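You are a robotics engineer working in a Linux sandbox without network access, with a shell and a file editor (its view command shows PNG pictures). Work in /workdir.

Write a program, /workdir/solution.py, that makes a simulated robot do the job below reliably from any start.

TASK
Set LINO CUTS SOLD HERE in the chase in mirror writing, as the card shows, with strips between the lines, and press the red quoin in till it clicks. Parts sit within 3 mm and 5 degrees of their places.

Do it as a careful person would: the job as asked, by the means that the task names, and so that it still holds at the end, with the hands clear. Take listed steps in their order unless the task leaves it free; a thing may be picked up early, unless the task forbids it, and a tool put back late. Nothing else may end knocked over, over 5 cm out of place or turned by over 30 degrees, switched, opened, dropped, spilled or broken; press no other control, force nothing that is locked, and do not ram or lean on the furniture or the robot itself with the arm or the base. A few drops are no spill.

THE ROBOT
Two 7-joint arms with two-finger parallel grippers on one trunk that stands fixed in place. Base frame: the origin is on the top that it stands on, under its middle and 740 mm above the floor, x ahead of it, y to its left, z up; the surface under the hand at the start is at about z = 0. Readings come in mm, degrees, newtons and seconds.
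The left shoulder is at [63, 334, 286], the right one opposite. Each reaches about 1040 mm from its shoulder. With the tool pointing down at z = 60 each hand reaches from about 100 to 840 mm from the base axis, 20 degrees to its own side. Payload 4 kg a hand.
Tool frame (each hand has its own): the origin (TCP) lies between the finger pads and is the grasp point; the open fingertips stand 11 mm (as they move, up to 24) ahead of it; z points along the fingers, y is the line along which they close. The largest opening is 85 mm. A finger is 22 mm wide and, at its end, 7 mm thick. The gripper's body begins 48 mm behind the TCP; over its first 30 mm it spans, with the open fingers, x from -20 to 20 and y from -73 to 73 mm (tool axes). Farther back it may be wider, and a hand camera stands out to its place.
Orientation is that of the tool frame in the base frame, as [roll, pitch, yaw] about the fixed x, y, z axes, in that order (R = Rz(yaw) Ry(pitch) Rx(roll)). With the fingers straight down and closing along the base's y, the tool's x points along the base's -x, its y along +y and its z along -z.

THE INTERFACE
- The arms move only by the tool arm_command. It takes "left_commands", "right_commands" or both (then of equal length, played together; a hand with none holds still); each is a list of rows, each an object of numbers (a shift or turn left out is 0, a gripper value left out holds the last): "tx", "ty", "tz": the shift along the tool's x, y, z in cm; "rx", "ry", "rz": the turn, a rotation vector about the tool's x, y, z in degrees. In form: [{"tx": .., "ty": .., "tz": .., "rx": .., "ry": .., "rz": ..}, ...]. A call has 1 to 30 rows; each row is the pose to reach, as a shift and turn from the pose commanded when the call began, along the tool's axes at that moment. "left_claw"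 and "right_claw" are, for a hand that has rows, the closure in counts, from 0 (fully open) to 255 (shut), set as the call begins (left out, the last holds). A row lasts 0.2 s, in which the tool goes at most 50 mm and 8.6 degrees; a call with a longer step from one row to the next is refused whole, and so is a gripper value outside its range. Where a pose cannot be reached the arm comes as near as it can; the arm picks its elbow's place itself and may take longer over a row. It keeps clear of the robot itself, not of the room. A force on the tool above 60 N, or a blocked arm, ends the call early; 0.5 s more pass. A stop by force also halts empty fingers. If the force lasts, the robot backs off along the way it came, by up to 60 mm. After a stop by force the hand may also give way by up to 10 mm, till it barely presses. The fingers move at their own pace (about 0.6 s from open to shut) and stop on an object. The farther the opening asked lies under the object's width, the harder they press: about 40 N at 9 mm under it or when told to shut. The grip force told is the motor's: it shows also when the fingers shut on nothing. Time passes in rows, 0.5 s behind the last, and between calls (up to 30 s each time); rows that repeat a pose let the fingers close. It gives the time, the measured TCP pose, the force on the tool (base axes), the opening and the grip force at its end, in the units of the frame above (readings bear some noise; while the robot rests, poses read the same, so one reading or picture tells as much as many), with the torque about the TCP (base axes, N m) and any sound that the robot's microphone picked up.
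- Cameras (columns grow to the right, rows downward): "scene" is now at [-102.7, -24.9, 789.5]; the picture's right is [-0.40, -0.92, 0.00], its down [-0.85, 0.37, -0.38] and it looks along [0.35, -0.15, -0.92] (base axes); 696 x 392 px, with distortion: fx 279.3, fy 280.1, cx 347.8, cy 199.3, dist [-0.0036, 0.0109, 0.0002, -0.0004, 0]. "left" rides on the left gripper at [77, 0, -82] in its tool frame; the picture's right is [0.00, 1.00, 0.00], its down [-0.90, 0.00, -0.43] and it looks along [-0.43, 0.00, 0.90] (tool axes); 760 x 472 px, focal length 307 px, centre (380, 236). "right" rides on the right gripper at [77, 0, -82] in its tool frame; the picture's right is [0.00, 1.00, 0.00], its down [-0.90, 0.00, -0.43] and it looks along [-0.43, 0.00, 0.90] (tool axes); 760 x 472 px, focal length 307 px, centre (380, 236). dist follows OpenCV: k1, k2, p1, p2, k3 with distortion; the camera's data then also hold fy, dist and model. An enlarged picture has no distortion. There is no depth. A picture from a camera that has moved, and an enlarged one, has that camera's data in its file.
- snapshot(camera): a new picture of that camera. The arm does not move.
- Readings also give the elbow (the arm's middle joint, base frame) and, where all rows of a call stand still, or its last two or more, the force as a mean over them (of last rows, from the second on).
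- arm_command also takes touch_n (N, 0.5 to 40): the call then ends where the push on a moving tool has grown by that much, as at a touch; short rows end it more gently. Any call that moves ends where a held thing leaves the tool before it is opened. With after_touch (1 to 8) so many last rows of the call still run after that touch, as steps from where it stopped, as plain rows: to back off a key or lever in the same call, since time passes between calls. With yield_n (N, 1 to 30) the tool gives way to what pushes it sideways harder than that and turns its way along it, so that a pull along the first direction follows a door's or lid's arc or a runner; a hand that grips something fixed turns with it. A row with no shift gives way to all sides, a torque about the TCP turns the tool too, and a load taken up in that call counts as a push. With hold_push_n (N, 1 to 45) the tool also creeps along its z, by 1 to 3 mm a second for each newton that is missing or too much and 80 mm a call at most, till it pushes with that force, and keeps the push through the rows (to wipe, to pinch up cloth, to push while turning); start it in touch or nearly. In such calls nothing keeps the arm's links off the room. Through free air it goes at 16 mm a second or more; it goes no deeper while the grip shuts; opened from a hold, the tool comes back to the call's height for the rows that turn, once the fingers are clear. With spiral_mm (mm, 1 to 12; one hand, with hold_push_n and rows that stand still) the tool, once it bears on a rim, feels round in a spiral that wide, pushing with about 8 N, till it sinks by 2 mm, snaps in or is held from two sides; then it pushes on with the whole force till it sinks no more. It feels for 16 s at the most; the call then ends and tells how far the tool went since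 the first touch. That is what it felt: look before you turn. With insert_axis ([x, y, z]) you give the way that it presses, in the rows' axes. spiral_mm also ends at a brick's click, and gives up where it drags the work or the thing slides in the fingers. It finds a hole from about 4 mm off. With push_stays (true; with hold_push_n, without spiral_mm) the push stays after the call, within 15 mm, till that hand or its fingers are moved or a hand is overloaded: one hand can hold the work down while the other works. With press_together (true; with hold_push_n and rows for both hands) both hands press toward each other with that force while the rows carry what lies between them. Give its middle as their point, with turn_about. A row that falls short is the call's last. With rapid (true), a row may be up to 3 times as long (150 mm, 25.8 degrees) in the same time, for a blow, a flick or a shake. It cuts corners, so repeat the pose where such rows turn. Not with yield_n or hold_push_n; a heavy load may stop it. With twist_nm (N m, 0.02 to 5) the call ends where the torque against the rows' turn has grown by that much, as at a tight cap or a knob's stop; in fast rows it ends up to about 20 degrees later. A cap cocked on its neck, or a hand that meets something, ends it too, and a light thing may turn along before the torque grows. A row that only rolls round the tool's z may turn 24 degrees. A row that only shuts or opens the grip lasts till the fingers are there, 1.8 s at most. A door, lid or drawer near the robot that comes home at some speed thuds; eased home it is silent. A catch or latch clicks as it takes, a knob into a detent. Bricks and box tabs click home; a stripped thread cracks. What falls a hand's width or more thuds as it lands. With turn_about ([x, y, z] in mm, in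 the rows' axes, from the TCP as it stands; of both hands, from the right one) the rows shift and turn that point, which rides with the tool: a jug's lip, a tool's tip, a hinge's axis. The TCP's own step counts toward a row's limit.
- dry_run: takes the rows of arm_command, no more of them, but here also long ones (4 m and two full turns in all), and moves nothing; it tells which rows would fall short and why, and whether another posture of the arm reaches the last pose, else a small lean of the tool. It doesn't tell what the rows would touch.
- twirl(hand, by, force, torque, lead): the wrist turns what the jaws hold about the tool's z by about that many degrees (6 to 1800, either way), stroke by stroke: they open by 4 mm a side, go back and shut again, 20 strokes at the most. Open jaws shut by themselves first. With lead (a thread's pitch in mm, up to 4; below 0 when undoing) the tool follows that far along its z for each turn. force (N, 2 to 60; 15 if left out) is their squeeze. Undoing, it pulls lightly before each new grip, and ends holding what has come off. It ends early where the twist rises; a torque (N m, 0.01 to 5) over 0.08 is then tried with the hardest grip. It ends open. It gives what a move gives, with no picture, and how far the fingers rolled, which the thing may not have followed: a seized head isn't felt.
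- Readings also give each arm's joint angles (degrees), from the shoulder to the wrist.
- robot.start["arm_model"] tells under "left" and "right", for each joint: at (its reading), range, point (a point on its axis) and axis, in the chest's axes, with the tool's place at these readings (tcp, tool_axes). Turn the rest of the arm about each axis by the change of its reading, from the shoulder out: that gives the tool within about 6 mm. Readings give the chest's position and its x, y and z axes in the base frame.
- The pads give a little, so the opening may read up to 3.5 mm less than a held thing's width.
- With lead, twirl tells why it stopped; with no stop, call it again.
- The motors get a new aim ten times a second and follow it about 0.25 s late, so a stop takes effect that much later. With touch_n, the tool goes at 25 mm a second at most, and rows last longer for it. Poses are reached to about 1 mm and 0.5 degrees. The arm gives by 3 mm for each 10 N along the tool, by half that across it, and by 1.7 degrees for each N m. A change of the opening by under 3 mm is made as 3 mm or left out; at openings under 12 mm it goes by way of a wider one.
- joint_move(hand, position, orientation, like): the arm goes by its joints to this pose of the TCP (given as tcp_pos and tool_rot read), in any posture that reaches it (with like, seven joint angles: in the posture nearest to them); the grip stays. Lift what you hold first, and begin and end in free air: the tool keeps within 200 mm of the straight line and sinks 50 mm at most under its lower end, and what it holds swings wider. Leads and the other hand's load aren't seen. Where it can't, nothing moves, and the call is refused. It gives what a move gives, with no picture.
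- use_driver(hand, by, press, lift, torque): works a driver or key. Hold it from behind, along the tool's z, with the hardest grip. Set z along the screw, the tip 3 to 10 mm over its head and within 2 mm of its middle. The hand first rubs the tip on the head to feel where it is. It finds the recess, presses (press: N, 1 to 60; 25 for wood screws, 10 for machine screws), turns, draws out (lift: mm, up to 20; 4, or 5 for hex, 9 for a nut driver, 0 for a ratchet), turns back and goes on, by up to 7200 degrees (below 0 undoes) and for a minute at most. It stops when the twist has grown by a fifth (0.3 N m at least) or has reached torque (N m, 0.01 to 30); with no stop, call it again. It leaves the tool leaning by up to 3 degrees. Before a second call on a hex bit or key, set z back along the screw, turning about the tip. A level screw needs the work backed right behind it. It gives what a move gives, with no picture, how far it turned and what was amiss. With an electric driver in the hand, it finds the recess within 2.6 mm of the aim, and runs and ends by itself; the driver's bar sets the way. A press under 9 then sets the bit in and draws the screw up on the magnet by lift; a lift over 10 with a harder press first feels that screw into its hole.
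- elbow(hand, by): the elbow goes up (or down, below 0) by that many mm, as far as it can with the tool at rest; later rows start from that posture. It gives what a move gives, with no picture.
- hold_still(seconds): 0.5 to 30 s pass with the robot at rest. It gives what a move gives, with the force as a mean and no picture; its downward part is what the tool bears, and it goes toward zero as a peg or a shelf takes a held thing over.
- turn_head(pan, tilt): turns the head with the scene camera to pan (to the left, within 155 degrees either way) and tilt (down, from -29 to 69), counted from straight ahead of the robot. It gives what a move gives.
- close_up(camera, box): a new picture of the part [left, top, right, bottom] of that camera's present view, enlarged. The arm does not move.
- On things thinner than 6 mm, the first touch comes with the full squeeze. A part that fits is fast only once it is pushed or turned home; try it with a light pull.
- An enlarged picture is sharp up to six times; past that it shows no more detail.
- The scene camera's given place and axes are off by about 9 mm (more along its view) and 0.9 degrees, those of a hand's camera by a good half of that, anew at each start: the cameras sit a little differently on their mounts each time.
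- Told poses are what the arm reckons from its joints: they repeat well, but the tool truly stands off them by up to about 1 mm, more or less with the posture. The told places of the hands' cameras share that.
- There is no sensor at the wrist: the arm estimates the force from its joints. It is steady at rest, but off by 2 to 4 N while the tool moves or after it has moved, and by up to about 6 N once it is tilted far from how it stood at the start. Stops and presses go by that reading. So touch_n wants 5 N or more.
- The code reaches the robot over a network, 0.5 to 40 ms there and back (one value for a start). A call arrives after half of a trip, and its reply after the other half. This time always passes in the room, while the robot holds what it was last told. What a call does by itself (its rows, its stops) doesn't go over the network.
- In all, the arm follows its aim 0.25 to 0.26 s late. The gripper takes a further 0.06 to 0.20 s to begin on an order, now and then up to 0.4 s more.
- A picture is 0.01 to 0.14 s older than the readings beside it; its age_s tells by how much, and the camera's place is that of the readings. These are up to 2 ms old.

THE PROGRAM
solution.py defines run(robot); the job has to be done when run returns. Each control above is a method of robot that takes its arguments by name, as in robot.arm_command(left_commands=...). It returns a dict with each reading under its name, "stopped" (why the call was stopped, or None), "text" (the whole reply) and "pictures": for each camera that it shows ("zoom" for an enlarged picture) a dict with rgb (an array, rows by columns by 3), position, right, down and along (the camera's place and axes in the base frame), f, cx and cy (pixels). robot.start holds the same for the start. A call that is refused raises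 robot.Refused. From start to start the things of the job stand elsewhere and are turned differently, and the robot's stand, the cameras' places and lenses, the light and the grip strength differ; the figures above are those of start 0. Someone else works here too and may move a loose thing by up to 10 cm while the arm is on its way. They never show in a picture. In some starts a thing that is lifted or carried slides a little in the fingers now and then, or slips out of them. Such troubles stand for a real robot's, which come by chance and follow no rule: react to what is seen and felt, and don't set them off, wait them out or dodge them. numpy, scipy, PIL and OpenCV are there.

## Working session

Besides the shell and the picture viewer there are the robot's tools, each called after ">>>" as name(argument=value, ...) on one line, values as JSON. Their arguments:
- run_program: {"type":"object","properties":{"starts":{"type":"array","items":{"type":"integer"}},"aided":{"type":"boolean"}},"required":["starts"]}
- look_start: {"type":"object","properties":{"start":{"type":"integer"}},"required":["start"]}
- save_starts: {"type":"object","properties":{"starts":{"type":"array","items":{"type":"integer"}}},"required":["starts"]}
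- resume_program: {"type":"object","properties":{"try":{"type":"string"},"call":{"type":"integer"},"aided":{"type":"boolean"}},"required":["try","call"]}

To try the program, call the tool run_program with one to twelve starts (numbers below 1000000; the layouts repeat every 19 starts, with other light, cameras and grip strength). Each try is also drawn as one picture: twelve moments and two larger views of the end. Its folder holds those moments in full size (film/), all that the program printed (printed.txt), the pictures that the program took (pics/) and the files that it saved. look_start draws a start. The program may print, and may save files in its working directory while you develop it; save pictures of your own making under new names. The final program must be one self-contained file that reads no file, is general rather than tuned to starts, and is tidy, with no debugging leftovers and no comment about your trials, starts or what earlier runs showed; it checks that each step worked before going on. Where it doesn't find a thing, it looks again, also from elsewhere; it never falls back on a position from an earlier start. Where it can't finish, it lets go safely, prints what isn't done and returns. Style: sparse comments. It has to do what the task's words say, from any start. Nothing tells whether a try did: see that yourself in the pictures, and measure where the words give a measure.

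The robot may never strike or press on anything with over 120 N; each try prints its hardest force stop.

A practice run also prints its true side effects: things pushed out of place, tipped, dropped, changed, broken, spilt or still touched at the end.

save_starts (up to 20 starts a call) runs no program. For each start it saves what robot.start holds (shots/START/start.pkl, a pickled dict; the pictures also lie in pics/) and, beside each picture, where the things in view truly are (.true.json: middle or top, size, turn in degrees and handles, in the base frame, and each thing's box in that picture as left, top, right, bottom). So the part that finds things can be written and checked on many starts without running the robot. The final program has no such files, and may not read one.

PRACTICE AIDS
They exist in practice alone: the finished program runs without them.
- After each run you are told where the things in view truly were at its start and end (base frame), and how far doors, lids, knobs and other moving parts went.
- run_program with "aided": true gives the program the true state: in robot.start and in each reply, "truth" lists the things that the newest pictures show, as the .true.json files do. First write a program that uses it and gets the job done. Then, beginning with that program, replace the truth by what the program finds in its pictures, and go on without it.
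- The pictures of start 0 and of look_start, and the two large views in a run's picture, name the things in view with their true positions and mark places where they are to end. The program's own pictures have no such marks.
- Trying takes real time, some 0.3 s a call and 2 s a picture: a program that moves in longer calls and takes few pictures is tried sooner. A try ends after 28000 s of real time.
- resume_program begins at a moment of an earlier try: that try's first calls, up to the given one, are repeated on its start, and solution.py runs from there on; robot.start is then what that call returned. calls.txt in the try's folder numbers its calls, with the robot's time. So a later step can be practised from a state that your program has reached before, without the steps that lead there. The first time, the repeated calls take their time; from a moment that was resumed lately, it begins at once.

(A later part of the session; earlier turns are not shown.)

```bash
cd /workdir; sed -n 78,140p dev/src/b_vision.py; cat dev/src/d_arm.py dev/src/e_plan.py
```

```text
    def from_above(self, centre, cells, step, with_boards=True):
        """Colour masks of the level plane through `centre`; rows run along y, columns along x."""
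        ticks = [np.arange(-n, n + 1) * step for n in np.broadcast_to(cells, 2)]
        x, y = np.meshgrid(*ticks)
        points = np.dstack([x, y, 0 * x]) + centre
        pixels = self.project(points)
        soft = cv2.GaussianBlur(self.rgb, (0, 0), float(np.clip(0.35 * step / self.grain(centre), 0.5, 4)))
        seen = sample(self.clear, pixels) * (with_boards or self.off_boards(points))
        masks = {name: mask * seen for name, mask in colours(sample(soft, pixels)).items()}
        return dict(masks, seen=seen, points=points)

    def edge_points(self, edges, pose, reach):
        """Looks for the model's edges within `reach`: model points, their pixels, normals, share found."""
        normals = np.c_[edges[:, 2:4], np.zeros(len(edges))]
        eye = relative(pose, self.pose)[:2, 3]
        facing = ((eye - edges[:, :2]) * edges[:, 2:4]).sum(1) > 0
        model = np.c_[edges[:, :2], np.where(facing, edges[:, 4], edges[:, 5])]
        usable = np.isfinite(model[:, 2])
        model, normals, mix = model[usable], normals[usable], edges[usable, 6:]
        pixels = self.project(apply(pose, model))
        tangent = unit(self.project(apply(pose, model + np.cross(normals, [0, 0, 1]))) - pixels)
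        across = tangent[:, ::-1] * [1, -1]
        scale = ((self.project(apply(pose, model + normals)) - pixels) * across).sum(1)
        across, span = across * np.sign(scale)[:, None], np.maximum(abs(scale) * reach, 1.5)
        steps = np.arange(-2 * int(span.max(initial=0).clip(0, 60)) - 10, 0) / 2
        steps = np.r_[steps, 0, -steps[::-1]]
        line = pixels[:, None] + steps[:, None] * across[:, None]
        within = abs(steps) <= span[:, None]
        visible = ((sample(self.clear, line) > 0.99) | ~within).all(1)
        profile = sum(sample(self.rgb, line + k * tangent[:, None]) for k in (-1.5, -0.5, 0.5, 1.5)) / 4
        slope = gaussian_filter1d(np.einsum("nsc,nc->ns", profile, mix), 2.2, axis=1, order=1)
        best, rows = np.where(within, slope, -np.inf).argmax(1), np.arange(len(model))
        before, peak, after = (slope[rows, np.clip(best + k, 0, len(steps) - 1)] for k in (-1, 0, 1))
        found = visible & (peak >= before) & (peak >= after) & (peak > 0.7)
        offset = steps[best] + 0.25 * (before - after) / np.minimum(before - 2 * peak + after, -1e-6)
        return model[found], (pixels + offset[:, None] * across)[found], across[found], visible

    def fit(self, edges, pose, reaches, freedom=(50, 50, 0, 0, 0, 30)):
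        """Moves the pose so that the edges lie on the picture's; gives it and the share that agree."""
        freedom, change = np.array(freedom, float), np.zeros(6)
        grain = self.grain(pose[:3, 3])
        noise = max(0.35, 0.08 / grain)
        for reach in reaches:
            model, pixels, across, visible = self.edge_points(edges, pose @ twist(change), reach)
            if len(model) < 15:
                return pose, 0.0

            def misfit(vector):
                return ((self.project(apply(pose @ twist(vector), model)) - pixels) * across).sum(1)

            for spread in np.maximum(np.array([1, 0.5, 0.25, 0.1]) * reach / grain, 2 * noise):
                errors = misfit(change)
                jacobian = np.column_stack([(misfit(change + 0.01 * axis) - errors) / 0.01 for axis in np.eye(6)])
                weights = 0.1 / noise ** 2 / (1 + (errors / spread) ** 2) ** 2
                stiffness = 1 / np.maximum(freedom, 1e-5) ** 2
                normal = jacobian.T @ (weights[:, None] * jacobian) + np.diag(stiffness)
                change = change - np.linalg.solve(normal, jacobian.T @ (weights * errors) + stiffness * change)
        agree = (abs(misfit(change)) < max(0.9, 0.45 / grain)).sum()
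        return pose @ twist(change), agree / max(visible.sum(), 0.4 * len(visible))


def stencil(kind, x, y):


# ---------------------------------------------------------------- arms

class Camera:
    def __init__(self, robot, name, room, arm=None):
        self.robot, self.name, self.room, self.arm = robot, name, room, arm
        self.fix, self.gains, self.wide, self.mount = np.zeros(6), None, None, None

    def view(self, reply, name):
        self.room.listen(reply)
        picture, gains = reply["pictures"][name], 1 if self.gains is None else self.gains
        if not self.arm:
            return View(picture, self.fix, gains, self.room.boards)
        view = View(dict(picture, position=apply(self.arm.tool, CAMERA)), self.fix, gains, self.room.boards)
        view.hide_fingers(self.arm.tool, self.arm.gap)
        return view

    def carrier(self):
        return self.arm.tool if self.arm else frame()

    def look(self):
        reply = self.robot.snapshot(camera=self.name)
        gains = white_balance(reply["pictures"][self.name]["rgb"])
        self.gains = self.gains if gains is None else gains
        self.wide = self.view(reply, self.name)
        self.mount = relative(self.carrier(), self.wide.told)
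        return self.wide

    def enlarge(self, point, zoom):
        """A close-up of what lies around a point."""
        size = np.array(self.wide.rgb.shape[1::-1])
        half = size / np.clip(zoom, 1, 6) / 2
        middle = np.clip(self.wide.project(point, self.carrier() @ self.mount @ twist(self.fix)), half, size - half)
        bounds = [int(round(value)) for value in np.r_[middle - half, middle + half]]
        return self.view(self.robot.close_up(camera=self.name, box=bounds), "zoom")


class Arm:
    def __init__(self, robot, side, room):
        self.robot, self.side, self.room = robot, side, room
        self.camera = Camera(robot, side, room, self)
        self.other = self.held = self.seen = None
        self.parked, self.calibrated, self.width, self.trail = False, False, 0.0, []
        self.read(robot.start)
        self.aim, self.at_rest = self.tool, self.bulk()

    def read(self, reply):
        def reading(name):
            return np.array(reply[f"{self.side}_{name}"], float)

        self.room.listen(reply)
        self.tool = frame(*reading("tcp_pos"), *reading("tool_rot")[::-1])
        self.gap, self.force, self.elbow = float(reading("finger_gap")), reading("contact_force"), reading("elbow")
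        self.joints = reading("joint angles")
        self.last_joint = self.joints[6] * (1 if self.side == "left" else -1)

    def rows(self, poses):
        return [dict(zip(("tx", "ty", "tz", "rx", "ry", "rz"), (untwist(relative(self.aim, pose)) / [10, 10, 10, 1, 1, 1]).tolist()))
                for pose in poses]

    def follow(self, poses, opening=None, **options):
        """Moves through the poses, a row each; the reply, whose 'stopped' tells of a touch."""
        if opening is not None:
            options[f"{self.side}_claw"] = int(round(np.interp(opening, (0, 11.2, 22, 32, 52, 85.2), (255, 220, 190, 160, 100, 0))))
        self.parked = False
        for batch in np.array_split(np.array(poses), (len(poses) + 20) // 21):
            reply = self.robot.arm_command(**{f"{self.side}_commands": self.rows(batch)}, **options)
            self.read(reply)
            if self.held and self.gap < self.width - 4:
                kind, self.held, self.aim = self.held.kind, None, self.tool
                raise Trouble(f"the {kind} slipped out of the fingers")
            lag = untwist(relative(batch[-1], self.tool))
            if reply["stopped"] or "hold_push_n" in options or np.linalg.norm(lag[:3]) > 6 or np.linalg.norm(lag[3:]) > 3:
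                self.aim = self.tool
                return dict(reply, stopped=reply["stopped"] or "hold_push_n" not in options and "fell short")
            # The commanded pose is never told, so it is tracked and drawn toward the readings in free air.
            self.aim = batch[-1] @ twist(lag * (0 if "touch_n" in options else 0.25))
        return reply

    def line(self, goals, step, start=None):
        """Poses along straight lines through the goals."""
        poses, state = [], state_of(self.aim if start is None else start)
        for goal in goals:
            end = state_of(goal)
            end[3] = state[3] + wrap(end[3] - state[3])
            poses, state = poses + list(between(state, end, step, min(7.5, step))), end
        return poses

    def grip(self, opening):
        self.follow([self.aim] * 3, opening)
        self.width = self.gap

    def tips_at(self, point):
        """The pose, turned as now, that has the lowest corner of the shut fingertips at the point's height."""
        shift = point - apply(self.aim, (0, 0, fingertip(0))) + (0, 0, 11 * abs(self.aim[2, 0]))
        return frame(*shift) @ self.aim

    def let_go(self, wider):
        self.held = None
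        self.grip(self.gap + wider)

    def rise(self, height=55.0, opening=None):
        """Lifts the hand straight up until the fingers and what they hold are this high."""
        lowest = apply(self.aim, self.shape()[self.shape()[:, 3] == 0, :3])[:, 2].min()
        if lowest < height - 1:
            self.follow(self.line([frame(z=height - lowest) @ self.aim], 12), opening)

    def see_held(self):
        """Measures how the part sits in the fingers: once it is gripped, and then how far it has slid down."""
        held, edges = self.held, part_edges(self.held.kind)
        view = self.camera.enlarge(apply(self.tool @ held.pose, (0, 0, 8)), 3.5 if held.kind in WIDTH else 1.6)
        if self.seen is None:
            pose, share = view.fit(edges, self.tool @ held.pose, (3, 2, 1, 0.6), (5, 5, 0, 0, 0, 5))
        else:
            fits = [view.fit(edges, frame(z=-slide) @ view.pose @ self.seen, (0.7, 0.6), (0.05, 0.2, 1, 0, 0.3, 0.3))
                    for slide in range(8)]
            pose, share = fits[np.argmax([share - 0.01 * slide for slide, (_, share) in enumerate(fits)])]
        if share < 0.48:
            raise Trouble(f"the {held.kind} does not sit well in the fingers")
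        self.seen, held.pose = relative(view.pose, pose), relative(self.tool, pose)

    def shape(self, opening=None):
        hand, held = hand_shape(self.gap if opening is None else opening), self.held
        if held:
            points = np.vstack([corners(SIZE[held.kind]) * (share, 1, 1) for share in (1, 0.35)])
            hand = np.vstack([hand, np.c_[apply(held.pose, points), np.zeros(len(points))]])
        return hand

    def bulk(self):
        """The arm as it stands, as obstacles for the other one."""
        middles, radii = arm_shape(self.side, self.tool[None], self.elbow[None], self.shape())
        return [box(frame(*middle), 0, 0, radius + 25) for middle, radius in zip(middles[0], radii) if radius > 30]

    def obstacles(self, beside=None):
        return self.room.boxes(beside) + self.other.at_rest

    def room_at(self, poses, hand=None, beside=None):
        """For each pose, the least distance from the arm's limits and the least from any obstacle."""
        gaps = clearances(self.side, poses, self.shape() if hand is None else hand, self.obstacles(beside))
        return gaps[:, :LIMITS].min(1), gaps[:, LIMITS:].min(1)

    def detours(self, start, end):
        """Stops to try on a way: round the shoulder, back the way the hand came, and then at random."""
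        hub = SHOULDER[self.side][:2] @ (1, 1j)
        ends = np.array([start[:2], end[:2]]) @ (1, 1j) - hub
        middle = hub + abs(ends).mean() * np.exp(1j * np.angle(ends).mean())
        yield np.r_[middle.real, middle.imag, (start + end)[2:] / 2]
        yield from (start + shift for shift in self.trail)
        random = np.random.default_rng(0)
        for spread in np.linspace(0.2, 2, 500):
            offset = spread * random.normal(size=6) * [90, 90, 60 * spread, 35, 10, 10]
            offset[2] = abs(offset[2])
            yield start + random.uniform(-0.2, 1.2, 3).clip(0, 1)[[0, 0, 0, 1, 2, 2]] * (end - start) + offset

    def route(self, goal, opening=None):
        """The states at the corners of a free way to the goal; None if there is none."""
        start, end = state_of(self.aim), state_of(goal)
        _, bearings, lasts, _ = posture(self.side, np.array([self.aim, goal]))
        turn = bearings[1] - bearings[0] - lasts[1] + self.last_joint + wrap(lasts[0] - self.last_joint)
        end[3] = start[3] + turn + wrap(end[3] - start[3] - turn)
        hand, obstacles = self.shape(max(self.gap, opening or 0)), self.obstacles()
        allowed = np.minimum(clearances(self.side, [self.aim, goal], hand, obstacles).min(0), 0) - 1

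        def free(poses):
            return (clearances(self.side, poses, hand, obstacles) >= allowed).all()

        def extend(ways, stop):
            nearest = sorted(ways[1:], key=lambda way: np.linalg.norm(way[-1] - stop))[:2]
            return next((way + [stop] for way in ways[:1] + nearest if free(between(way[-1], stop, 35))), None)

        if free(between(start, end, 35)):
            return [start, end]
        trees = [[start]], [[end]]
        for stop in self.detours(start, end):
            if free(poses_of(stop[None])):
                ways = [extend(tree, stop) for tree in trees]
                if all(ways):
                    return ways[0] + ways[1][-2::-1]
                for tree, way in zip(trees, ways):
                    tree += [way] if way else []
        return None

    def travel(self, goal, opening=None):
        stops = self.route(goal, opening)
        if stops is None:
            raise Blocked(f"the {self.side} hand finds no free way")
        self.trail = [stop - stops[-1] for stop in stops[-2::-1]]
        poses = np.vstack([between(a, b, 35) for a, b in zip(stops, stops[1:])] + [[goal]])
        # The elbow wanders as the hand moves, so it is put back up: the more often, the nearer the wall.
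        rows = int(np.interp(self.room.off_wall(SHOULDER[self.side]), (150, 350, 550), (3, 6, 20)))
        for batch in np.array_split(poses, (len(poses) + rows - 1) // rows):
            self.raise_elbow(30 + 2 * rows)
            stopped = self.follow(batch, opening)["stopped"]
            if stopped:
                raise Blocked(f"the {self.side} hand was stopped on its way: {stopped}")
        self.raise_elbow(30 + 2 * rows)

    def raise_elbow(self, leeway):
        if np.linalg.norm(posture(self.side, self.tool[None])[0][0] - self.elbow) > leeway:
            self.read(self.robot.elbow(hand=self.side, by=300))
        swing, lift, spin = self.joints[:3]
        # An upright upper arm may have spun about itself, which would later run it into its stop.
        if abs(spin) > 80 and abs(lift) < 30 and self.tool[2, 3] > 130:
            angles = Rotation.from_matrix(self.aim[:3, :3]).as_euler("xyz", degrees=True)
            like = [swing - spin, lift * np.cos(np.radians(spin)), 0, *self.joints[3:]]
            with suppress(self.robot.Refused):
                self.read(self.robot.joint_move(hand=self.side, position=self.aim[:3, 3].tolist(),
                                                orientation=angles.tolist(), like=[float(angle) for angle in like]))

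    def get_clear(self):
        """Shifts the hand, without turning it, the shortest way to where the whole arm has room."""
        shifts = np.array(sorted(product(range(-180, 181, 30), repeat=3), key=np.linalg.norm))
        ways = state_of(self.aim) + np.c_[shifts, 0 * shifts][:, None] * np.linspace(0, 1, 5)[:, None]
        gaps = clearances(self.side, poses_of(ways.reshape(-1, 6)), self.shape(), self.obstacles())
        lack = np.minimum(gaps.reshape(len(shifts), 5, -1), 0)
        steady = (np.diff(lack, axis=1) > -0.5).all((1, 2))
        best = np.where(steady, lack[:, -1].sum(1), -np.inf).argmax()
        if best and self.follow(between(ways[best, 0], ways[best, -1], 20))["stopped"]:
            raise Blocked(f"the {self.side} arm is hemmed in")

    def travel_to_best(self, goals, costs, opening=None):
        """Goes to the cheapest of the goals that it can get to; whether there was one."""
        reach, room = self.room_at(goals, self.shape(opening))
        costs = np.asarray(costs) + 30 * ramp(-reach, -40, 0) + 30 * ramp(-room, -20, 0)
        for index in [index for index in np.argsort(costs) if min(reach[index], room[index]) > 0][:5]:
            try:
                self.travel(goals[index], opening)
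                return True
            except Blocked:
                self.rise()
        return False

    def face(self, point, distance, yaw=None):
        """Brings the hand's camera to look down at a point."""
        goals, costs = [], []
        yaw = state_of(self.aim)[3] if yaw is None else yaw
        for turn, pitch, more in product(range(-180, 180, 15), (15, 0, -15, -30, 30), (0, 60, 140)):
            pose = frame(yaw=yaw + turn, pitch=pitch) @ DOWN
            pose[:3, 3] = point - apply(pose, CAMERA + GAZE * (distance + more))
            if pose[2, 3] > 80:
                goals.append(pose)
                costs.append(0.6 * abs(turn) + abs(pitch - 10) + more / 3)
        return self.travel_to_best(goals, costs, 85)

    def park(self):
        """Raises the hand and swings it out of the way of the other arm and of the scene camera."""
        if self.parked:
            return
        self.rise()
        outward = 1 if self.side == "left" else -1
        goals, costs = [], []
        perches = ((400, 380, 0), (290, 400, 0), (290, 470, 0), (750, 470, -40), (880, 470, -60))
        for bearing, turn, (radius, height, pitch) in product(range(75, -40, -5), (0, -90, 90, 180), perches):
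            swing = frame(*SHOULDER[self.side][:2], height, outward * bearing)
            goals.append(swing @ frame(x=radius, pitch=pitch) @ frame(yaw=180 + turn) @ DOWN)
            spin = abs(wrap(state_of(goals[-1])[3] - state_of(self.aim)[3]))
            costs.append(-3 * bearing + (height + abs(radius - 400) / 2 + spin) / 10)
        if not self.travel_to_best(goals, costs):
            raise Blocked(f"the {self.side} arm cannot get out of the way")
        self.parked, self.at_rest = True, self.bulk()


# ---------------------------------------------------------------- what goes where, and how it is held

HOVER, PRESS, MOST_LEAN, NO_WAY = 42.0, 0.7, 62.0, 1000


class Slot:
    """A part's place in the chase, with all before it pushed up to the head and the right side."""

    def __init__(self, kind, x, y, ends_line=False):
        self.kind, self.x, self.y, self.ends_line = kind, x, y, ends_line
        self.pose, self.setback = frame(x, y, BED), 19.0 if kind == "strip" else 0.0

    def way_in(self):
        """Poses of the part in the chase: it comes down with room to spare and slides up to its neighbours."""
        x, y = self.x, self.y - self.setback
        if self.kind in WIDTH and not self.ends_line:
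            return [frame(x - 3, y - 3, 30), frame(x - 3, y - 3, BED + 1), frame(x + PRESS, y + PRESS, BED + 1), frame(x, y, BED)]
        if self.kind in WIDTH:
            level = RIM + 2.5
            return [frame(x - 3, y - 2.5, 30), frame(x - 3, y - 2.5, level), frame(x + PRESS, y - 2.5, level),
                    frame(x + PRESS / 2, y - 2.5, BED + 1), frame(x + PRESS / 2, y + PRESS, BED + 1), frame(x, y, BED)]
        if self.kind == "quoin":
            level = RIM + 2.5
            return [frame(x, y - 3, 32), frame(x, y - 3, level), frame(x, y + 1 + PRESS, level), frame(x, y, level),
                    frame(x, y, BED + 4)]
        return [frame(x - 2.5, y, 32), frame(x - 2.5, y, RIM + 4), frame(x - 2.5, y, RIM, pitch=4.5),
                frame(x + PRESS / 2, y, RIM, pitch=4.5), frame(x + PRESS / 2, y, RIM - 5), frame(x, y, BED)]


def layout():
    slots, y = [], INNER[1]
    for line in LINES:
        if slots:
            slots.append(Slot("strip", INNER[0] - 50, y - 8))
            y -= 16
        x = INNER[0]
        for index, letter in enumerate(line, 1):
            slots.append(Slot(letter, x - WIDTH[letter] / 2, y - 15, index == len(line)))
            x -= WIDTH[letter]
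        y -= 30
    return slots + [Slot("quoin", 0, (y - INNER[1]) / 2)]


class Grip:
    """A way to hold a part: the tool's pose in the part's frame, the width held and the opening before."""

    def __init__(self, part, tips, width, spare, cost):
        self.part, self.width, self.opening, self.cost = part, width, width + 2 * spare, cost
        self.pose = tips @ DOWN @ frame(z=-fingertip(width))

    def tools(self, pose):
        return [frame(z=height) @ pose @ self.pose for height in (0, HOVER / 2, HOVER)]


def setting_grips(part, lean):
    """Grips that keep the fingers above the rim and off the letter beside."""
    kind, grips = part.kind, []
    for flip, yaw, pitch, spare in product((0, 180) if kind in SYMMETRIC else (0,), (0, 180), {lean, -lean}, (12, 8, 5)):
        slope = np.sin(np.radians(pitch))
        if kind in WIDTH:
            x, z, width = min(0, WIDTH[kind] / 2 - 13.5 - 8 * max(slope, 0)), RIM - BED + 1 + 11 * abs(slope), 30
        else:
            x, z, width = (0, 4 + 5 * abs(slope), 16) if kind == "strip" else (0, KNOB[2] - 7, KNOB[1])
        tips = frame(yaw=flip) @ frame(x, 0, z, pitch=pitch) @ frame(yaw=yaw)
        grips.append((flip, Grip(part, tips, width, spare, 12 - spare)))
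    return grips


def fetching_grips(part):
    """Any grip that will do to shift an upright part, leaning if need be."""
    kind, grips = part.kind, []
    length, depth, height = KNOB if kind == "quoin" else SIZE[kind]
    sides = [(0, depth), (180, depth)] + [(90, length), (270, length)] * (kind in WIDTH)
    skews = (0, -14, 14) if kind in WIDTH else (0,)
    shifts = (0, -25, 25) if kind == "strip" else (0,)
    for (yaw, width), skew, x, pitch, roll, spare in product(sides, skews, shifts, range(-60, 61, 10), (0, -10, 10), (12, 7)):
        low = 11 * abs(np.sin(np.radians(pitch))) + (width / 2 + spare + 7) * abs(np.sin(np.radians(roll)))
        z = max(height - (11 if part.stands_on_table() else 6), low + 2)
        cost = abs(pitch) + 3 * abs(roll) + 2 * abs(skew) + abs(x) / 2 + 2 * (12 - spare)
        if z < height - 4:
            grips.append(Grip(part, frame(x, 0, z, yaw + skew, pitch, roll), width, spare, cost))
    return grips


def turning_grips(part):
    """Grips on a tipped part, from above or leaning far enough to turn it over."""
    kind, grips = part.kind, []
    length, depth, height = part.solids()[-1]
    axes = [(frame(), depth), (frame(yaw=90), length), (frame(roll=90), height)]
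    backs = dict(quoin=(0,), strip=(3,)).get(kind, (0, 4))
    for (axis, width), pitch, flip, back, spare in product(axes, range(-180, 180, 15), (0, 180), backs, (12, 7)):
        tips = frame(z=height / 2) @ axis @ frame(pitch=pitch) @ frame(z=back, yaw=flip)
        if kind == "quoin" and width == length:
            if abs(pitch) > 90:
                continue
            tips = frame(z=11 * abs(tips[2, 0])) @ tips
        placed = part.pose @ tips
        if width < 60 and abs(placed[2, 1]) < 0.5 and slant(placed) < MOST_LEAN:
            grips.append(Grip(part, tips, width, spare, slant(placed) / 2 + 40 * placed[2, 0] + 2 * (12 - spare) + 3 * back))
    return grips


def landings(grip):
    """The stances in which this grip can lay its part down, no more tipped than it is now."""
    part = grip.part
    # A strip is too long to be held by its ends: it is tilted until it rolls over when let go.
    options = stances(part.kind) + [frame(z=7) @ stance("strip", roll=40)] * (part.kind == "strip" and part.turns_needed())
    return [Part(part.kind, option) for option in options
            if slant(option @ grip.pose @ DOWN) < MOST_LEAN and slant(option) < slant(part.pose) + 45]


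def settled(kind, pose):
    """The part once it has been let go at this pose."""
    return Part(kind, pose if slant(pose) > 45 else frame(*pose[:2, 3], 0, yaw_of(pose)))


def strain(arm, grips, poses, beside, opening=None):
    """How hard it is to be at these parts' poses with these grips; infinite where the arm cannot."""
    result = np.zeros(len(grips))
    openings = np.array([grip.opening if opening is None else grip.width + opening for grip in grips])
    for value in np.unique(openings):
        chosen = np.flatnonzero(openings == value)
        tools = np.array([grips[index].tools(poses[index]) for index in chosen])
        reach, room = (gap.reshape(len(chosen), -1).min(1) for gap in arm.room_at(tools.reshape(-1, 4, 4), hand_shape(value), beside))
        result[chosen] = np.where(np.minimum(reach, room) > 0, 25 * ramp(-reach, -60, 0) + 10 * ramp(-room, -3, 0), np.inf)
    return result
```

```bash
cd /workdir; cat dev/src/f_job.py
```

```text
# ---------------------------------------------------------------- the job

class Job:
    def __init__(self, robot):
        self.robot, self.room = robot, Room()
        self.left, self.right = self.arms = [Arm(robot, side, self.room) for side in ("left", "right")]
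        self.left.other, self.right.other = self.right, self.left
        self.scene, self.active = Camera(robot, "scene", self.room), self.left
        self.slots, self.unclear, self.failed, self.searches = layout(), [], [], 0

    # -- finding things

    def map_room(self, view):
        room = self.room
        room.boards.update(find_boards(view))
        if room.boards:
            room.wall, room.outline = find_wall(view, room.boards), table_outline(view)

    def get_bearings(self):
        room = self.room
        for pan, tilt in ((0, 62), (-30, 55), (30, 55), (0, 45)):
            self.robot.turn_head(pan=pan, tilt=tilt)
            view = self.scene.look()
            self.map_room(view)
            room.chase = find_chase(view) if room.chase is None else room.chase
            if room.chase is not None and "sheet" in room.boards:
                break
        else:
            raise Trouble("the chase and the instruction sheet were not both found")
        for arm in self.arms:
            arm.get_clear()
            arm.at_rest = arm.bulk()
        for arm in self.arms:
            arm.park()
        self.map_room(self.scene.look())
        for arm in self.arms:
            if room.off_wall(SHOULDER[arm.side]) > 250:
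                self.calibrate_hand(arm)
        if not any(arm.calibrated for arm in self.arms):
            raise Trouble("neither hand's camera gets a steady view of the chase")
        self.clear_hands()
        view = self.scene.enlarge(room.chase[:3, 3], 1.6)
        seen = find_chase(view, room.chase)
        if seen is not None:
            self.scene.fix = calibrate([view], [seen], room.chase)[0]
            self.map_room(self.scene.look())
        if "card" not in room.boards:
            self.find_card()

    def find_card(self):
        sheet = self.room.boards["sheet"]
        for arm, x in product(self.arms[::-1], (330, 220)):
            self.use(arm)
            if arm.face(apply(sheet, (x, -60, 0)), 420, yaw_of(sheet) + 90):
                card = find_boards(arm.camera.look()).get("card")
                if card is not None:
                    self.room.boards["card"] = card
                    return

    def calibrate_hand(self, arm):
        """Finds how the hand's camera truly sits, from views of the empty chase from all sides."""
        self.use(arm)
        for _ in range(2):
            offset = self.room.chase[:3, 3] - SHOULDER[arm.side]
            outward, views, seen = np.degrees(np.arctan2(offset[1], offset[0])), [], []
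            for turn, distance in ((50, 260), (120, 190), (180, 310), (240, 190), (310, 240)):
                if arm.face(self.room.chase[:3, 3], distance, outward + turn):
                    view = arm.camera.look()
                    chase = find_chase(view, self.room.chase)
                    if chase is not None:
                        views.append(view), seen.append(chase)
                        self.room.chase = chase
            if len(views) >= 3:
                fix, chase, misfit = calibrate(views, seen)
                if misfit < 0.6:
                    arm.camera.fix, arm.calibrated, self.room.chase = fix, True, chase
                    return
            self.find_chase_again()
            self.use(arm)

    def find_chase_again(self):
        self.clear_hands()
        chase = find_chase(self.scene.look(), None, self.room.filled_to())
        self.room.chase = self.room.chase if chase is None else chase

    def accounted(self, name, point, known):
        """Whether a spot of colour belongs to a known part, or lies off the table."""
        return (any(colour_of(part.kind) == name and part.distance(point) < 11 for part in known)
                or cv2.pointPolygonTest(self.room.outline, (float(point[0]), float(point[1])), True) < 8)

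    def refresh(self, view):
        """Finds anew the known parts that a view shows from near by; those that it found."""
        room = self.room
        room.loose = [part for part in room.loose if view.from_above(part.middle(), 2, 2.5)["table"].mean() < 0.6]
        return [part for part in room.loose if view.grain(part.middle()) < 1.1 and view.shows(part.middle())[0]
                and find_again(view, part, room.floors(part.middle()))]

    def identify_stray(self, view, name, point):
        """The missing part that lies at a spot, tipped over or on the chase; or None."""
        room, kinds = self.room, [kind for kind in self.missing() if colour_of(kind) == name]
        if not 0 < len(kinds) < 3:
            return None
        quoin = Part("quoin", room.chase @ self.slots[-1].pose)
        if name == "quoin" and quoin.distance(point) < 11:
            return quoin if len(self.remaining()) == 1 and sits_at(view, name, quoin.pose) else None
        _, share, pose, kind = best_lying(view, kinds, point, room.floors(point))
        return Part(kind, pose) if share > 0.4 else None

    def look_around(self, camera):
        """Brings the list of loose parts up to date with all that a camera shows."""
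        room, view = self.room, camera.look()
        self.refresh(view)
        closes, doubtful = [], []
        for name, point in spots(view, (room.outline.min(0), room.outline.max(0)), room.chase):
            wanted = name != "quoin" or name in self.missing()
            if not wanted or view.grain(point) > (2 if camera.arm else 4.5) or self.accounted(name, point, room.parts()):
                continue
            ring = point + (35 if name == "wood" else 70) * np.array([(1, 0, 0), (-1, 0, 0), (0, 1, 0), (0, -1, 0)])
            close = next((close for close in closes if close.shows(ring).all()), None)
            if close is None:
                close = camera.enlarge(point, view.grain(point) / 0.7)
                closes.append(close)
            part = None if on_chase(room.chase, point) else identify(close, name, point)
            if part:
                room.loose = [other for other in room.loose if apart(other.pose, part.pose) > 14] + [part]
            doubtful.append((name, point, close))
        self.unclear = []
        for name, point, close in doubtful:
            if not self.accounted(name, point, room.parts()):
                part = self.identify_stray(close, name, point)
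                room.loose += [part] if part else []
                self.unclear += [] if part else [point]

    def missing(self):
        known = Counter(part.kind for part in self.room.loose + self.room.done)
        return list(Counter(slot.kind for slot in self.slots) - known)

    def face(self, point, distance):
        """The arm that has brought its camera over a point, or None."""
        for arm in sorted(self.arms, key=lambda arm: abs(np.linalg.norm(point - SHOULDER[arm.side]) - 500)
                          + 400 * (not arm.calibrated) + 80 * (arm is not self.active)):
            self.use(arm)
            if arm.face(point, distance):
                return arm
        return None

    def search(self):
        """Looks for the missing parts, first with the scene camera and then with the hands."""
        room = self.room
        self.clear_hands()
        self.look_around(self.scene)
        if not self.missing():
            return
        bare, points = table_map(self.scene.look())
        hidden = [point for point in points[::8, ::8][cv2.blur(bare.astype(np.float32), (9, 9))[::8, ::8] < 0.3]
                  if not self.accounted(None, point, []) and room.off_wall(point) > 150]
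        places = self.unclear + sorted(hidden, key=lambda point: np.linalg.norm(point - room.chase[:3, 3]))
        while places:
            arm = self.face(places[0], 260)
            if arm:
                self.look_around(arm.camera)
                if not self.missing():
                    return
            places = [point for point in places if np.linalg.norm(point - places[0]) > 110]
        self.searches += 1
        if self.searches > 1:
            raise Lost(f"no {self.missing()[0]} was found")
        room.loose = []

    # -- handling parts

    def use(self, arm):
        arm.other.park()
        self.active = arm

    def clear_hands(self):
        self.active.park()
        self.active.other.park()

    def slot_plans(self, part, slot):
        """(cost, arm, grip, flip) for each way to hold a part in its slot, leaning only if the slot needs it."""
        for lean in (0, 6, 12, 18):
            flips, grips = zip(*setting_grips(part, lean))
            goals = [self.room.chase @ frame(slot.x, slot.y - slot.setback, BED, flip) for flip in flips]
            plans = [(cost + grip.cost + 12 * (arm is not self.active), arm, grip, flip) for arm in self.arms if arm.calibrated
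                     for cost, grip, flip in zip(strain(arm, grips, goals, self.room.chase, 6), grips, flips) if np.isfinite(cost)]
            if plans:
                return plans
        raise Lost(f"no hand reaches the place of the {slot.kind}")

    def setting_plans(self, part, slot):
        """Those of the slot's plans with which the part can be taken from where it lies."""
        plans = []
        for arm, group in groupby([] if part.turns_needed() else self.slot_plans(part, slot), lambda plan: plan[1]):
            costs, _, grips, flips = zip(*group)
            costs += strain(arm, grips, [part.pose] * len(grips), part) + [self.penalty(arm, grip) for grip in grips]
            plans += [plan for plan in zip(costs, [arm] * len(grips), grips, flips) if np.isfinite(plan[0])]
        return plans

    def fetching_plans(self, part, turns):
        """(cost, arm, grip, stance) for each way to take a part and lay it down so that it needs so many more turns."""
        grips, plans = turning_grips(part) if part.turns_needed() else fetching_grips(part), []
        for arm in self.arms:
            for cost, grip in zip(strain(arm, grips, [part.pose] * len(grips), part), grips):
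                if np.isfinite(cost):
                    cost += grip.cost + self.penalty(arm, grip) + 150 * (not arm.calibrated)
                    plans += [(cost + slant(lying.pose @ grip.pose @ DOWN) / 2, arm, grip, lying.pose)
                              for lying in landings(grip) if lying.turns_needed() == turns]
        return plans

    def penalty(self, arm, grip):
        """Grips like those that have failed on a part are tried last."""
        tool = grip.part.pose @ grip.pose
        return sum(60 for side, pose in self.failed if side == arm.side and apart(pose, tool) < 25
                   and np.linalg.norm(untwist(relative(pose, tool))[3:]) < 15)

    def free_places(self, kind):
        """Bare places on the table with room for such a part, those near the chase first."""
        bare, points = table_map(self.scene.look())
        room, needed = cv2.distanceTransform(bare, cv2.DIST_L2, 5)[::5, ::5] * 5, 50 if kind in WIDTH else 75
        places = [point for point in points[::5, ::5][room > needed]
                  if all(part.distance(point) > needed for part in self.room.loose)]
        return sorted(places, key=lambda point: np.linalg.norm(point - self.room.chase[:3, 3]))[:200:2]

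    def prospects(self, part):
        """How hard it is to take the next step with a part that lies so."""
        slot = next((slot for slot in self.remaining() if slot.kind == part.kind), None)
        if part.turns_needed():
            plans = self.fetching_plans(part, part.turns_needed() - 1)
        else:
            plans = self.setting_plans(part, slot) if slot else [[0]]
        return min((plan[0] for plan in plans), default=np.inf)

    def resting_places(self, arm, grip, lying, places):
        """(cost, pose) for some poses on the table to which this grip can bring its part."""
        poses = [frame(*place, yaw) @ lying for place in places for yaw in range(0, 360, 30)]
        costs = strain(arm, [grip] * len(poses), poses, grip.part) + np.arange(len(poses)) // 12
        found = []
        for index in [index for index in np.argsort(costs) if np.isfinite(costs[index])][:120:2]:
            found.append((costs[index] + min(self.prospects(settled(grip.part.kind, poses[index])), NO_WAY), poses[index]))
            if sum(cost < NO_WAY for cost, _ in found) > 7:
                break
        return found

    def fetch(self, parts):
        """Tries to stand one of the parts up, or to shift it to where an arm can go on with it; whether there is a way."""
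        self.clear_hands()
        places = self.free_places(parts[0].kind)
        for turns in range(3):
            plans = [plan for part in parts for plan in self.fetching_plans(part, turns)]
            for _, arm, grip, lying in sorted(plans, key=lambda plan: plan[0])[:12]:
                found = [(cost, pose) for cost, pose in self.resting_places(arm, grip, lying, places) if cost < NO_WAY]
                if found:
                    if self.approach(arm, grip):
                        self.pick(arm, grip)
                        self.put_down(arm, found)
                    return True
        return False

    def bring_near(self, parts):
        """Fetches one of the parts; if all are hemmed in, goes nearer to the boards or shifts a neighbour."""
        room = self.room
        if self.fetch(parts):
            return
        neighbours = [other for other in room.loose if other not in parts
                      and any(apart(other.pose, part.pose) < 90 for part in parts)]
        if any(self.fetch([other]) for other in neighbours):
            return
        if room.doubt < 2:
            raise Lost(f"no hand can get at the {parts[0].kind}")
        room.doubt -= 4.5

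    def approach(self, arm, grip):
        """Brings the open hand over a part and looks; whether the grip can be made as planned."""
        part, planned = grip.part, grip.part.pose
        self.use(arm)
        self.failed.append((arm.side, planned @ grip.pose))
        arm.travel(grip.tools(planned)[-1], grip.opening)
        if part not in self.refresh(arm.camera.look()):
            self.room.loose = [other for other in self.room.loose if other is not part]
            self.look_around(arm.camera)
            return False
        self.failed.pop()
        shift, turn = np.linalg.norm(untwist(relative(planned, part.pose)).reshape(2, 3), axis=1)
        if shift > 20 or turn > 10:
            return False
        return min(gap.min() for gap in arm.room_at(grip.tools(part.pose), hand_shape(grip.opening), part)) > -1

    def pick(self, arm, grip):
        part = grip.part
        low, _, high = grip.tools(part.pose)
        self.failed.append((arm.side, low))
        self.room.loose.remove(part)
        arm.follow(arm.line([frame(z=-HOVER / 3) @ high], 12))
        if arm.follow(arm.line([low], 4.5), touch_n=8)["stopped"]:
            raise Trouble(f"the fingers met something on their way down to the {part.kind}")
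        arm.grip(max(grip.width - 12, 0))
        if not -5 < arm.gap - grip.width < 8:
            arm.let_go(grip.opening - arm.gap)
            raise Trouble(f"the fingers did not close squarely on the {part.kind}")
        arm.held, arm.seen = Part(part.kind, relative(arm.tool, part.pose)), None
        self.failed.pop()

    def put_down(self, arm, places):
        held = arm.held
        arm.rise(HOVER)
        goals = [frame(z=HOVER) @ pose @ np.linalg.inv(held.pose) for _, pose in places]
        if not places or not arm.travel_to_best(goals, [cost for cost, _ in places]):
            raise Trouble(f"there is no way to put the {held.kind} down")
        low = frame(z=-HOVER) @ arm.aim
        arm.follow(arm.line([frame(z=12) @ low], 10))
        arm.follow(arm.line([low], 2), touch_n=6)
        self.room.loose.append(settled(held.kind, min((pose for _, pose in places), key=lambda pose: abs(pose - low @ held.pose).sum())))
        arm.let_go(12)
        arm.rise()

    def see_chase(self, view, slot):
        """Finds the chase anew, most truly at the slot."""
        edges = chase_edges(self.room.filled_to())
        rough, _ = view.fit(edges, self.room.chase, (6, 3))
        chase, share = view.fit(edges, rough, (2, 1.2), (5, 5, 0.3, 0.3, 0.3, 3))
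        if share < 0.5:
            raise Trouble("the chase is not where it was")
        self.room.chase = frame(*apply(chase, (slot.x, slot.y, RIM))[:2], 0, yaw_of(chase)) @ frame(-slot.x, -slot.y)
        return self.room.chase

    def place(self, arm, slot, flip):
        def tool(pose):
            return self.room.chase @ pose @ frame(yaw=flip) @ np.linalg.inv(arm.held.pose)

        arm.see_held()
        arm.rise(HOVER)
        arm.travel(tool(frame(slot.x - 3, slot.y - slot.setback - 3, HOVER)))
        self.see_chase(arm.camera.look(), slot)
        arm.see_held()
        first, *tools = [tool(pose) for pose in slot.way_in()]
        arm.follow(arm.line([first], 8))
        for force in (12, 18, 24):
            stopped = arm.follow(arm.line(tools, 2.5), touch_n=force)["stopped"]
            now, goal = (apply(pose, arm.held.pose[:3, 3]) for pose in (arm.tool, tools[-1]))
            if not stopped or now[2] < RIM - 7:
                arm.let_go(8)
                return arm.rise(HOVER)
            if now[2] > RIM - 1.2:
                break
            # It has entered but rubs; the hand has given way, and goes on down from there.
            tools = [frame(*(now - goal)[:2]) @ tools[-1]]
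        raise Trouble(f"the {slot.kind} met something on its way in")

    def push_strip(self, arm, slot, setback):
        """Slides the strip up to the line with the thin ends of the shut fingers, and draws them well back."""
        def tips(back, z=BED + 7):
            return arm.tips_at(apply(self.room.chase, (0, slot.y - 15 - back, z)))

        arm.follow(arm.line([tips(setback + 7, 34)], 6), 0)
        if not arm.follow(arm.line([tips(setback + 7), tips(6)], 4), touch_n=10)["stopped"]:
            arm.follow(arm.line([tips(-2)], 1), touch_n=8)
        away = frame(*-9 * self.room.chase[:3, 1]) @ arm.aim
        arm.follow(arm.line([away], 4) + [away] + arm.line([frame(z=HOVER) @ away], 10, away), touch_n=25)

    def press_quoin(self, arm, slot):
        """Presses on the quoin's knob with the shut fingers, harder each time, until it clicks and stays in."""
        top = arm.tips_at(apply(self.room.chase @ slot.pose, (0, 0, KNOB[2])))
        for _ in range(3):
            arm.follow(arm.line([frame(z=16) @ top], 6) + [frame(z=16) @ top] * 3, 0)
            arm.follow(arm.line([top], 1.5), touch_n=6)
            for force in (18, 27, 36, 45, 45):
                arm.follow([arm.aim] * 12, hold_push_n=force, insert_axis=(-arm.aim[2, :3]).tolist())
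                if self.room.locked:
                    break
            # The arm has given under the push, which is eased off slowly.
            arm.follow(arm.line([frame(z=force / 2 + 3) @ arm.aim], force / 30))
            arm.rise()
            if self.room.locked:
                return
        raise Trouble("the quoin does not click in")

    def misplaced(self, arm, slots):
        """The slots whose part is not seen in place, neither from here nor from two other sides."""
        for turn in (None, 60, -120):
            middle = apply(self.room.chase, np.mean([slot.pose[:3, 3] for slot in slots], axis=0))
            if turn is None or arm.face(middle, 210, state_of(arm.aim)[3] + turn):
                view = arm.camera.look()
                slots = [slot for slot in slots if not sits_at(view, slot.kind, self.see_chase(view, slot) @ slot.pose)]
            if not slots:
                break
        return slots

    def finish(self, arm, slot, setback):
        """Pushes a strip or the quoin home, and checks that the part sits in its place."""
        if slot.kind == "quoin":
            self.press_quoin(arm, slot)
        for _ in range(3 if slot.kind == "strip" else 1):
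            over = arm.aim
            if slot.kind == "strip":
                self.push_strip(arm, slot, setback)
            if not self.misplaced(arm, [slot]):
                return self.room.done.append(slot)
            arm.travel(frame(z=15) @ over)
        raise Trouble(f"the {slot.kind} does not sit in its place")

    def lies_ready(self, part, slot):
        """Whether a strip or the quoin lies in the chase so that it only has to be pushed home."""
        place = relative(self.room.chase @ slot.pose, part.pose)
        room_behind = slot.y + INNER[1] - 32 if slot.kind == "strip" else 4
        return (part.kind == slot.kind not in WIDTH and not part.turns_needed() and abs(place[1, 0]) < 0.15
                and abs(place[0, 3]) < 5 and -room_behind < place[1, 3] < 4 and place[2, 3] < 6)

    def advance(self, slot):
        """Sets the slot's part, or else takes a step toward it."""
        room = self.room
        if self.missing():
            return self.search()
        strays = [part for part in room.loose if on_chase(room.chase, part.middle())]
        parts = strays[:1] or [part for part in room.loose if part.kind == slot.kind]
        if self.lies_ready(parts[0], slot):
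            _, arm, grip, flip = min(self.slot_plans(parts[0], slot), key=lambda plan: plan[0])
            setback = max(slot.y - relative(room.chase, parts[0].pose)[1, 3], 0)
            self.use(arm)
            arm.travel(room.chase @ frame(slot.x, slot.y - setback, HOVER, flip) @ grip.pose)
            self.see_chase(arm.camera.look(), slot)
            room.loose.remove(parts[0])
            return self.finish(arm, slot, setback)
        plans = [plan for part in parts if part.kind == slot.kind for plan in self.setting_plans(part, slot)]
        if not plans:
            return self.bring_near(parts)
        _, arm, grip, flip = min(plans, key=lambda plan: plan[0])
        if self.approach(arm, grip):
            self.pick(arm, grip)
            self.place(arm, slot, flip)
            self.finish(arm, slot, slot.setback)

    def empty_hand(self):
        arm = self.active
        if arm.held:
            arm.rise(HOVER)
            now = Part(arm.held.kind, arm.tool @ arm.held.pose)
            grip = Grip(now, frame(), arm.width, 7, 0)
            grip.pose, places = np.linalg.inv(arm.held.pose), self.free_places(now.kind)
            self.put_down(arm, [place for lying in landings(grip) for place in self.resting_places(arm, grip, lying.pose, places)])
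        arm.rise()

    def take_stock(self):
        """After a mishap: empties the hand, and finds the chase, what is set in it and the loose parts anew."""
        room = self.room
        self.empty_hand()
        self.find_chase_again()
        self.look_around(self.scene)
        arm = self.face(room.chase[:3, 3], 240)
        if arm and arm.calibrated:
            latest = [slot for slot in room.done if slot.y < room.filled_to() + 20]
            wrong = self.misplaced(arm, latest) if latest else []
            room.done = [slot for slot in room.done if slot not in wrong]
            room.loose = [part for part in room.loose if not on_chase(room.chase, part.middle())]
            self.look_around(arm.camera)

    def inspect(self):
        """Looks the locked forme over and takes the hands away."""
        room = self.room
        arm = self.face(room.chase[:3, 3], 240) or self.active
        wrong = self.misplaced(arm, [slot for slot in self.slots if slot.kind != "strip"])
        self.clear_hands()
        if not room.locked:
            room.done.remove(self.slots[-1])
            raise Trouble("the quoin has come loose")
        if wrong:
            room.done = [slot for slot in room.done if slot not in wrong]
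            raise Lost("not every part is in its place")

    def remaining(self):
        return [slot for slot in self.slots if slot not in self.room.done]

    def work(self):
        tries, ready, shaken = Counter(), False, False
        while True:
            slot = next(iter(self.remaining()), None)
            tries[slot] += 1 if ready else 6
            if tries[slot] > 30:
                raise Lost("too many tries have failed")
            try:
                if not ready:
                    self.get_bearings()
                    tries.clear()
                elif shaken:
                    self.take_stock()
                elif slot:
                    self.room.doubt = 14.0 if tries[slot] == 1 else self.room.doubt
                    self.advance(slot)
                else:
                    return self.inspect()
                ready, shaken = True, False
            except Trouble as trouble:
                print(f"Trying again: {trouble}.")
                shaken = True

    def give_up(self):
        for step in (self.empty_hand, self.clear_hands):
            with suppress(Trouble, Lost, self.robot.Refused):
                if self.room.wall is not None and self.room.chase is not None:
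                    step()


def run(robot):
    job = Job(robot)
    try:
        job.work()
        print("Done: the lines are set and the quoin has clicked in.")
    except (Trouble, Lost, robot.Refused) as trouble:
        job.give_up()
        print(f"Not done: {trouble}. Not in place: {', '.join(slot.kind for slot in job.remaining()) or 'nothing'}.")
```

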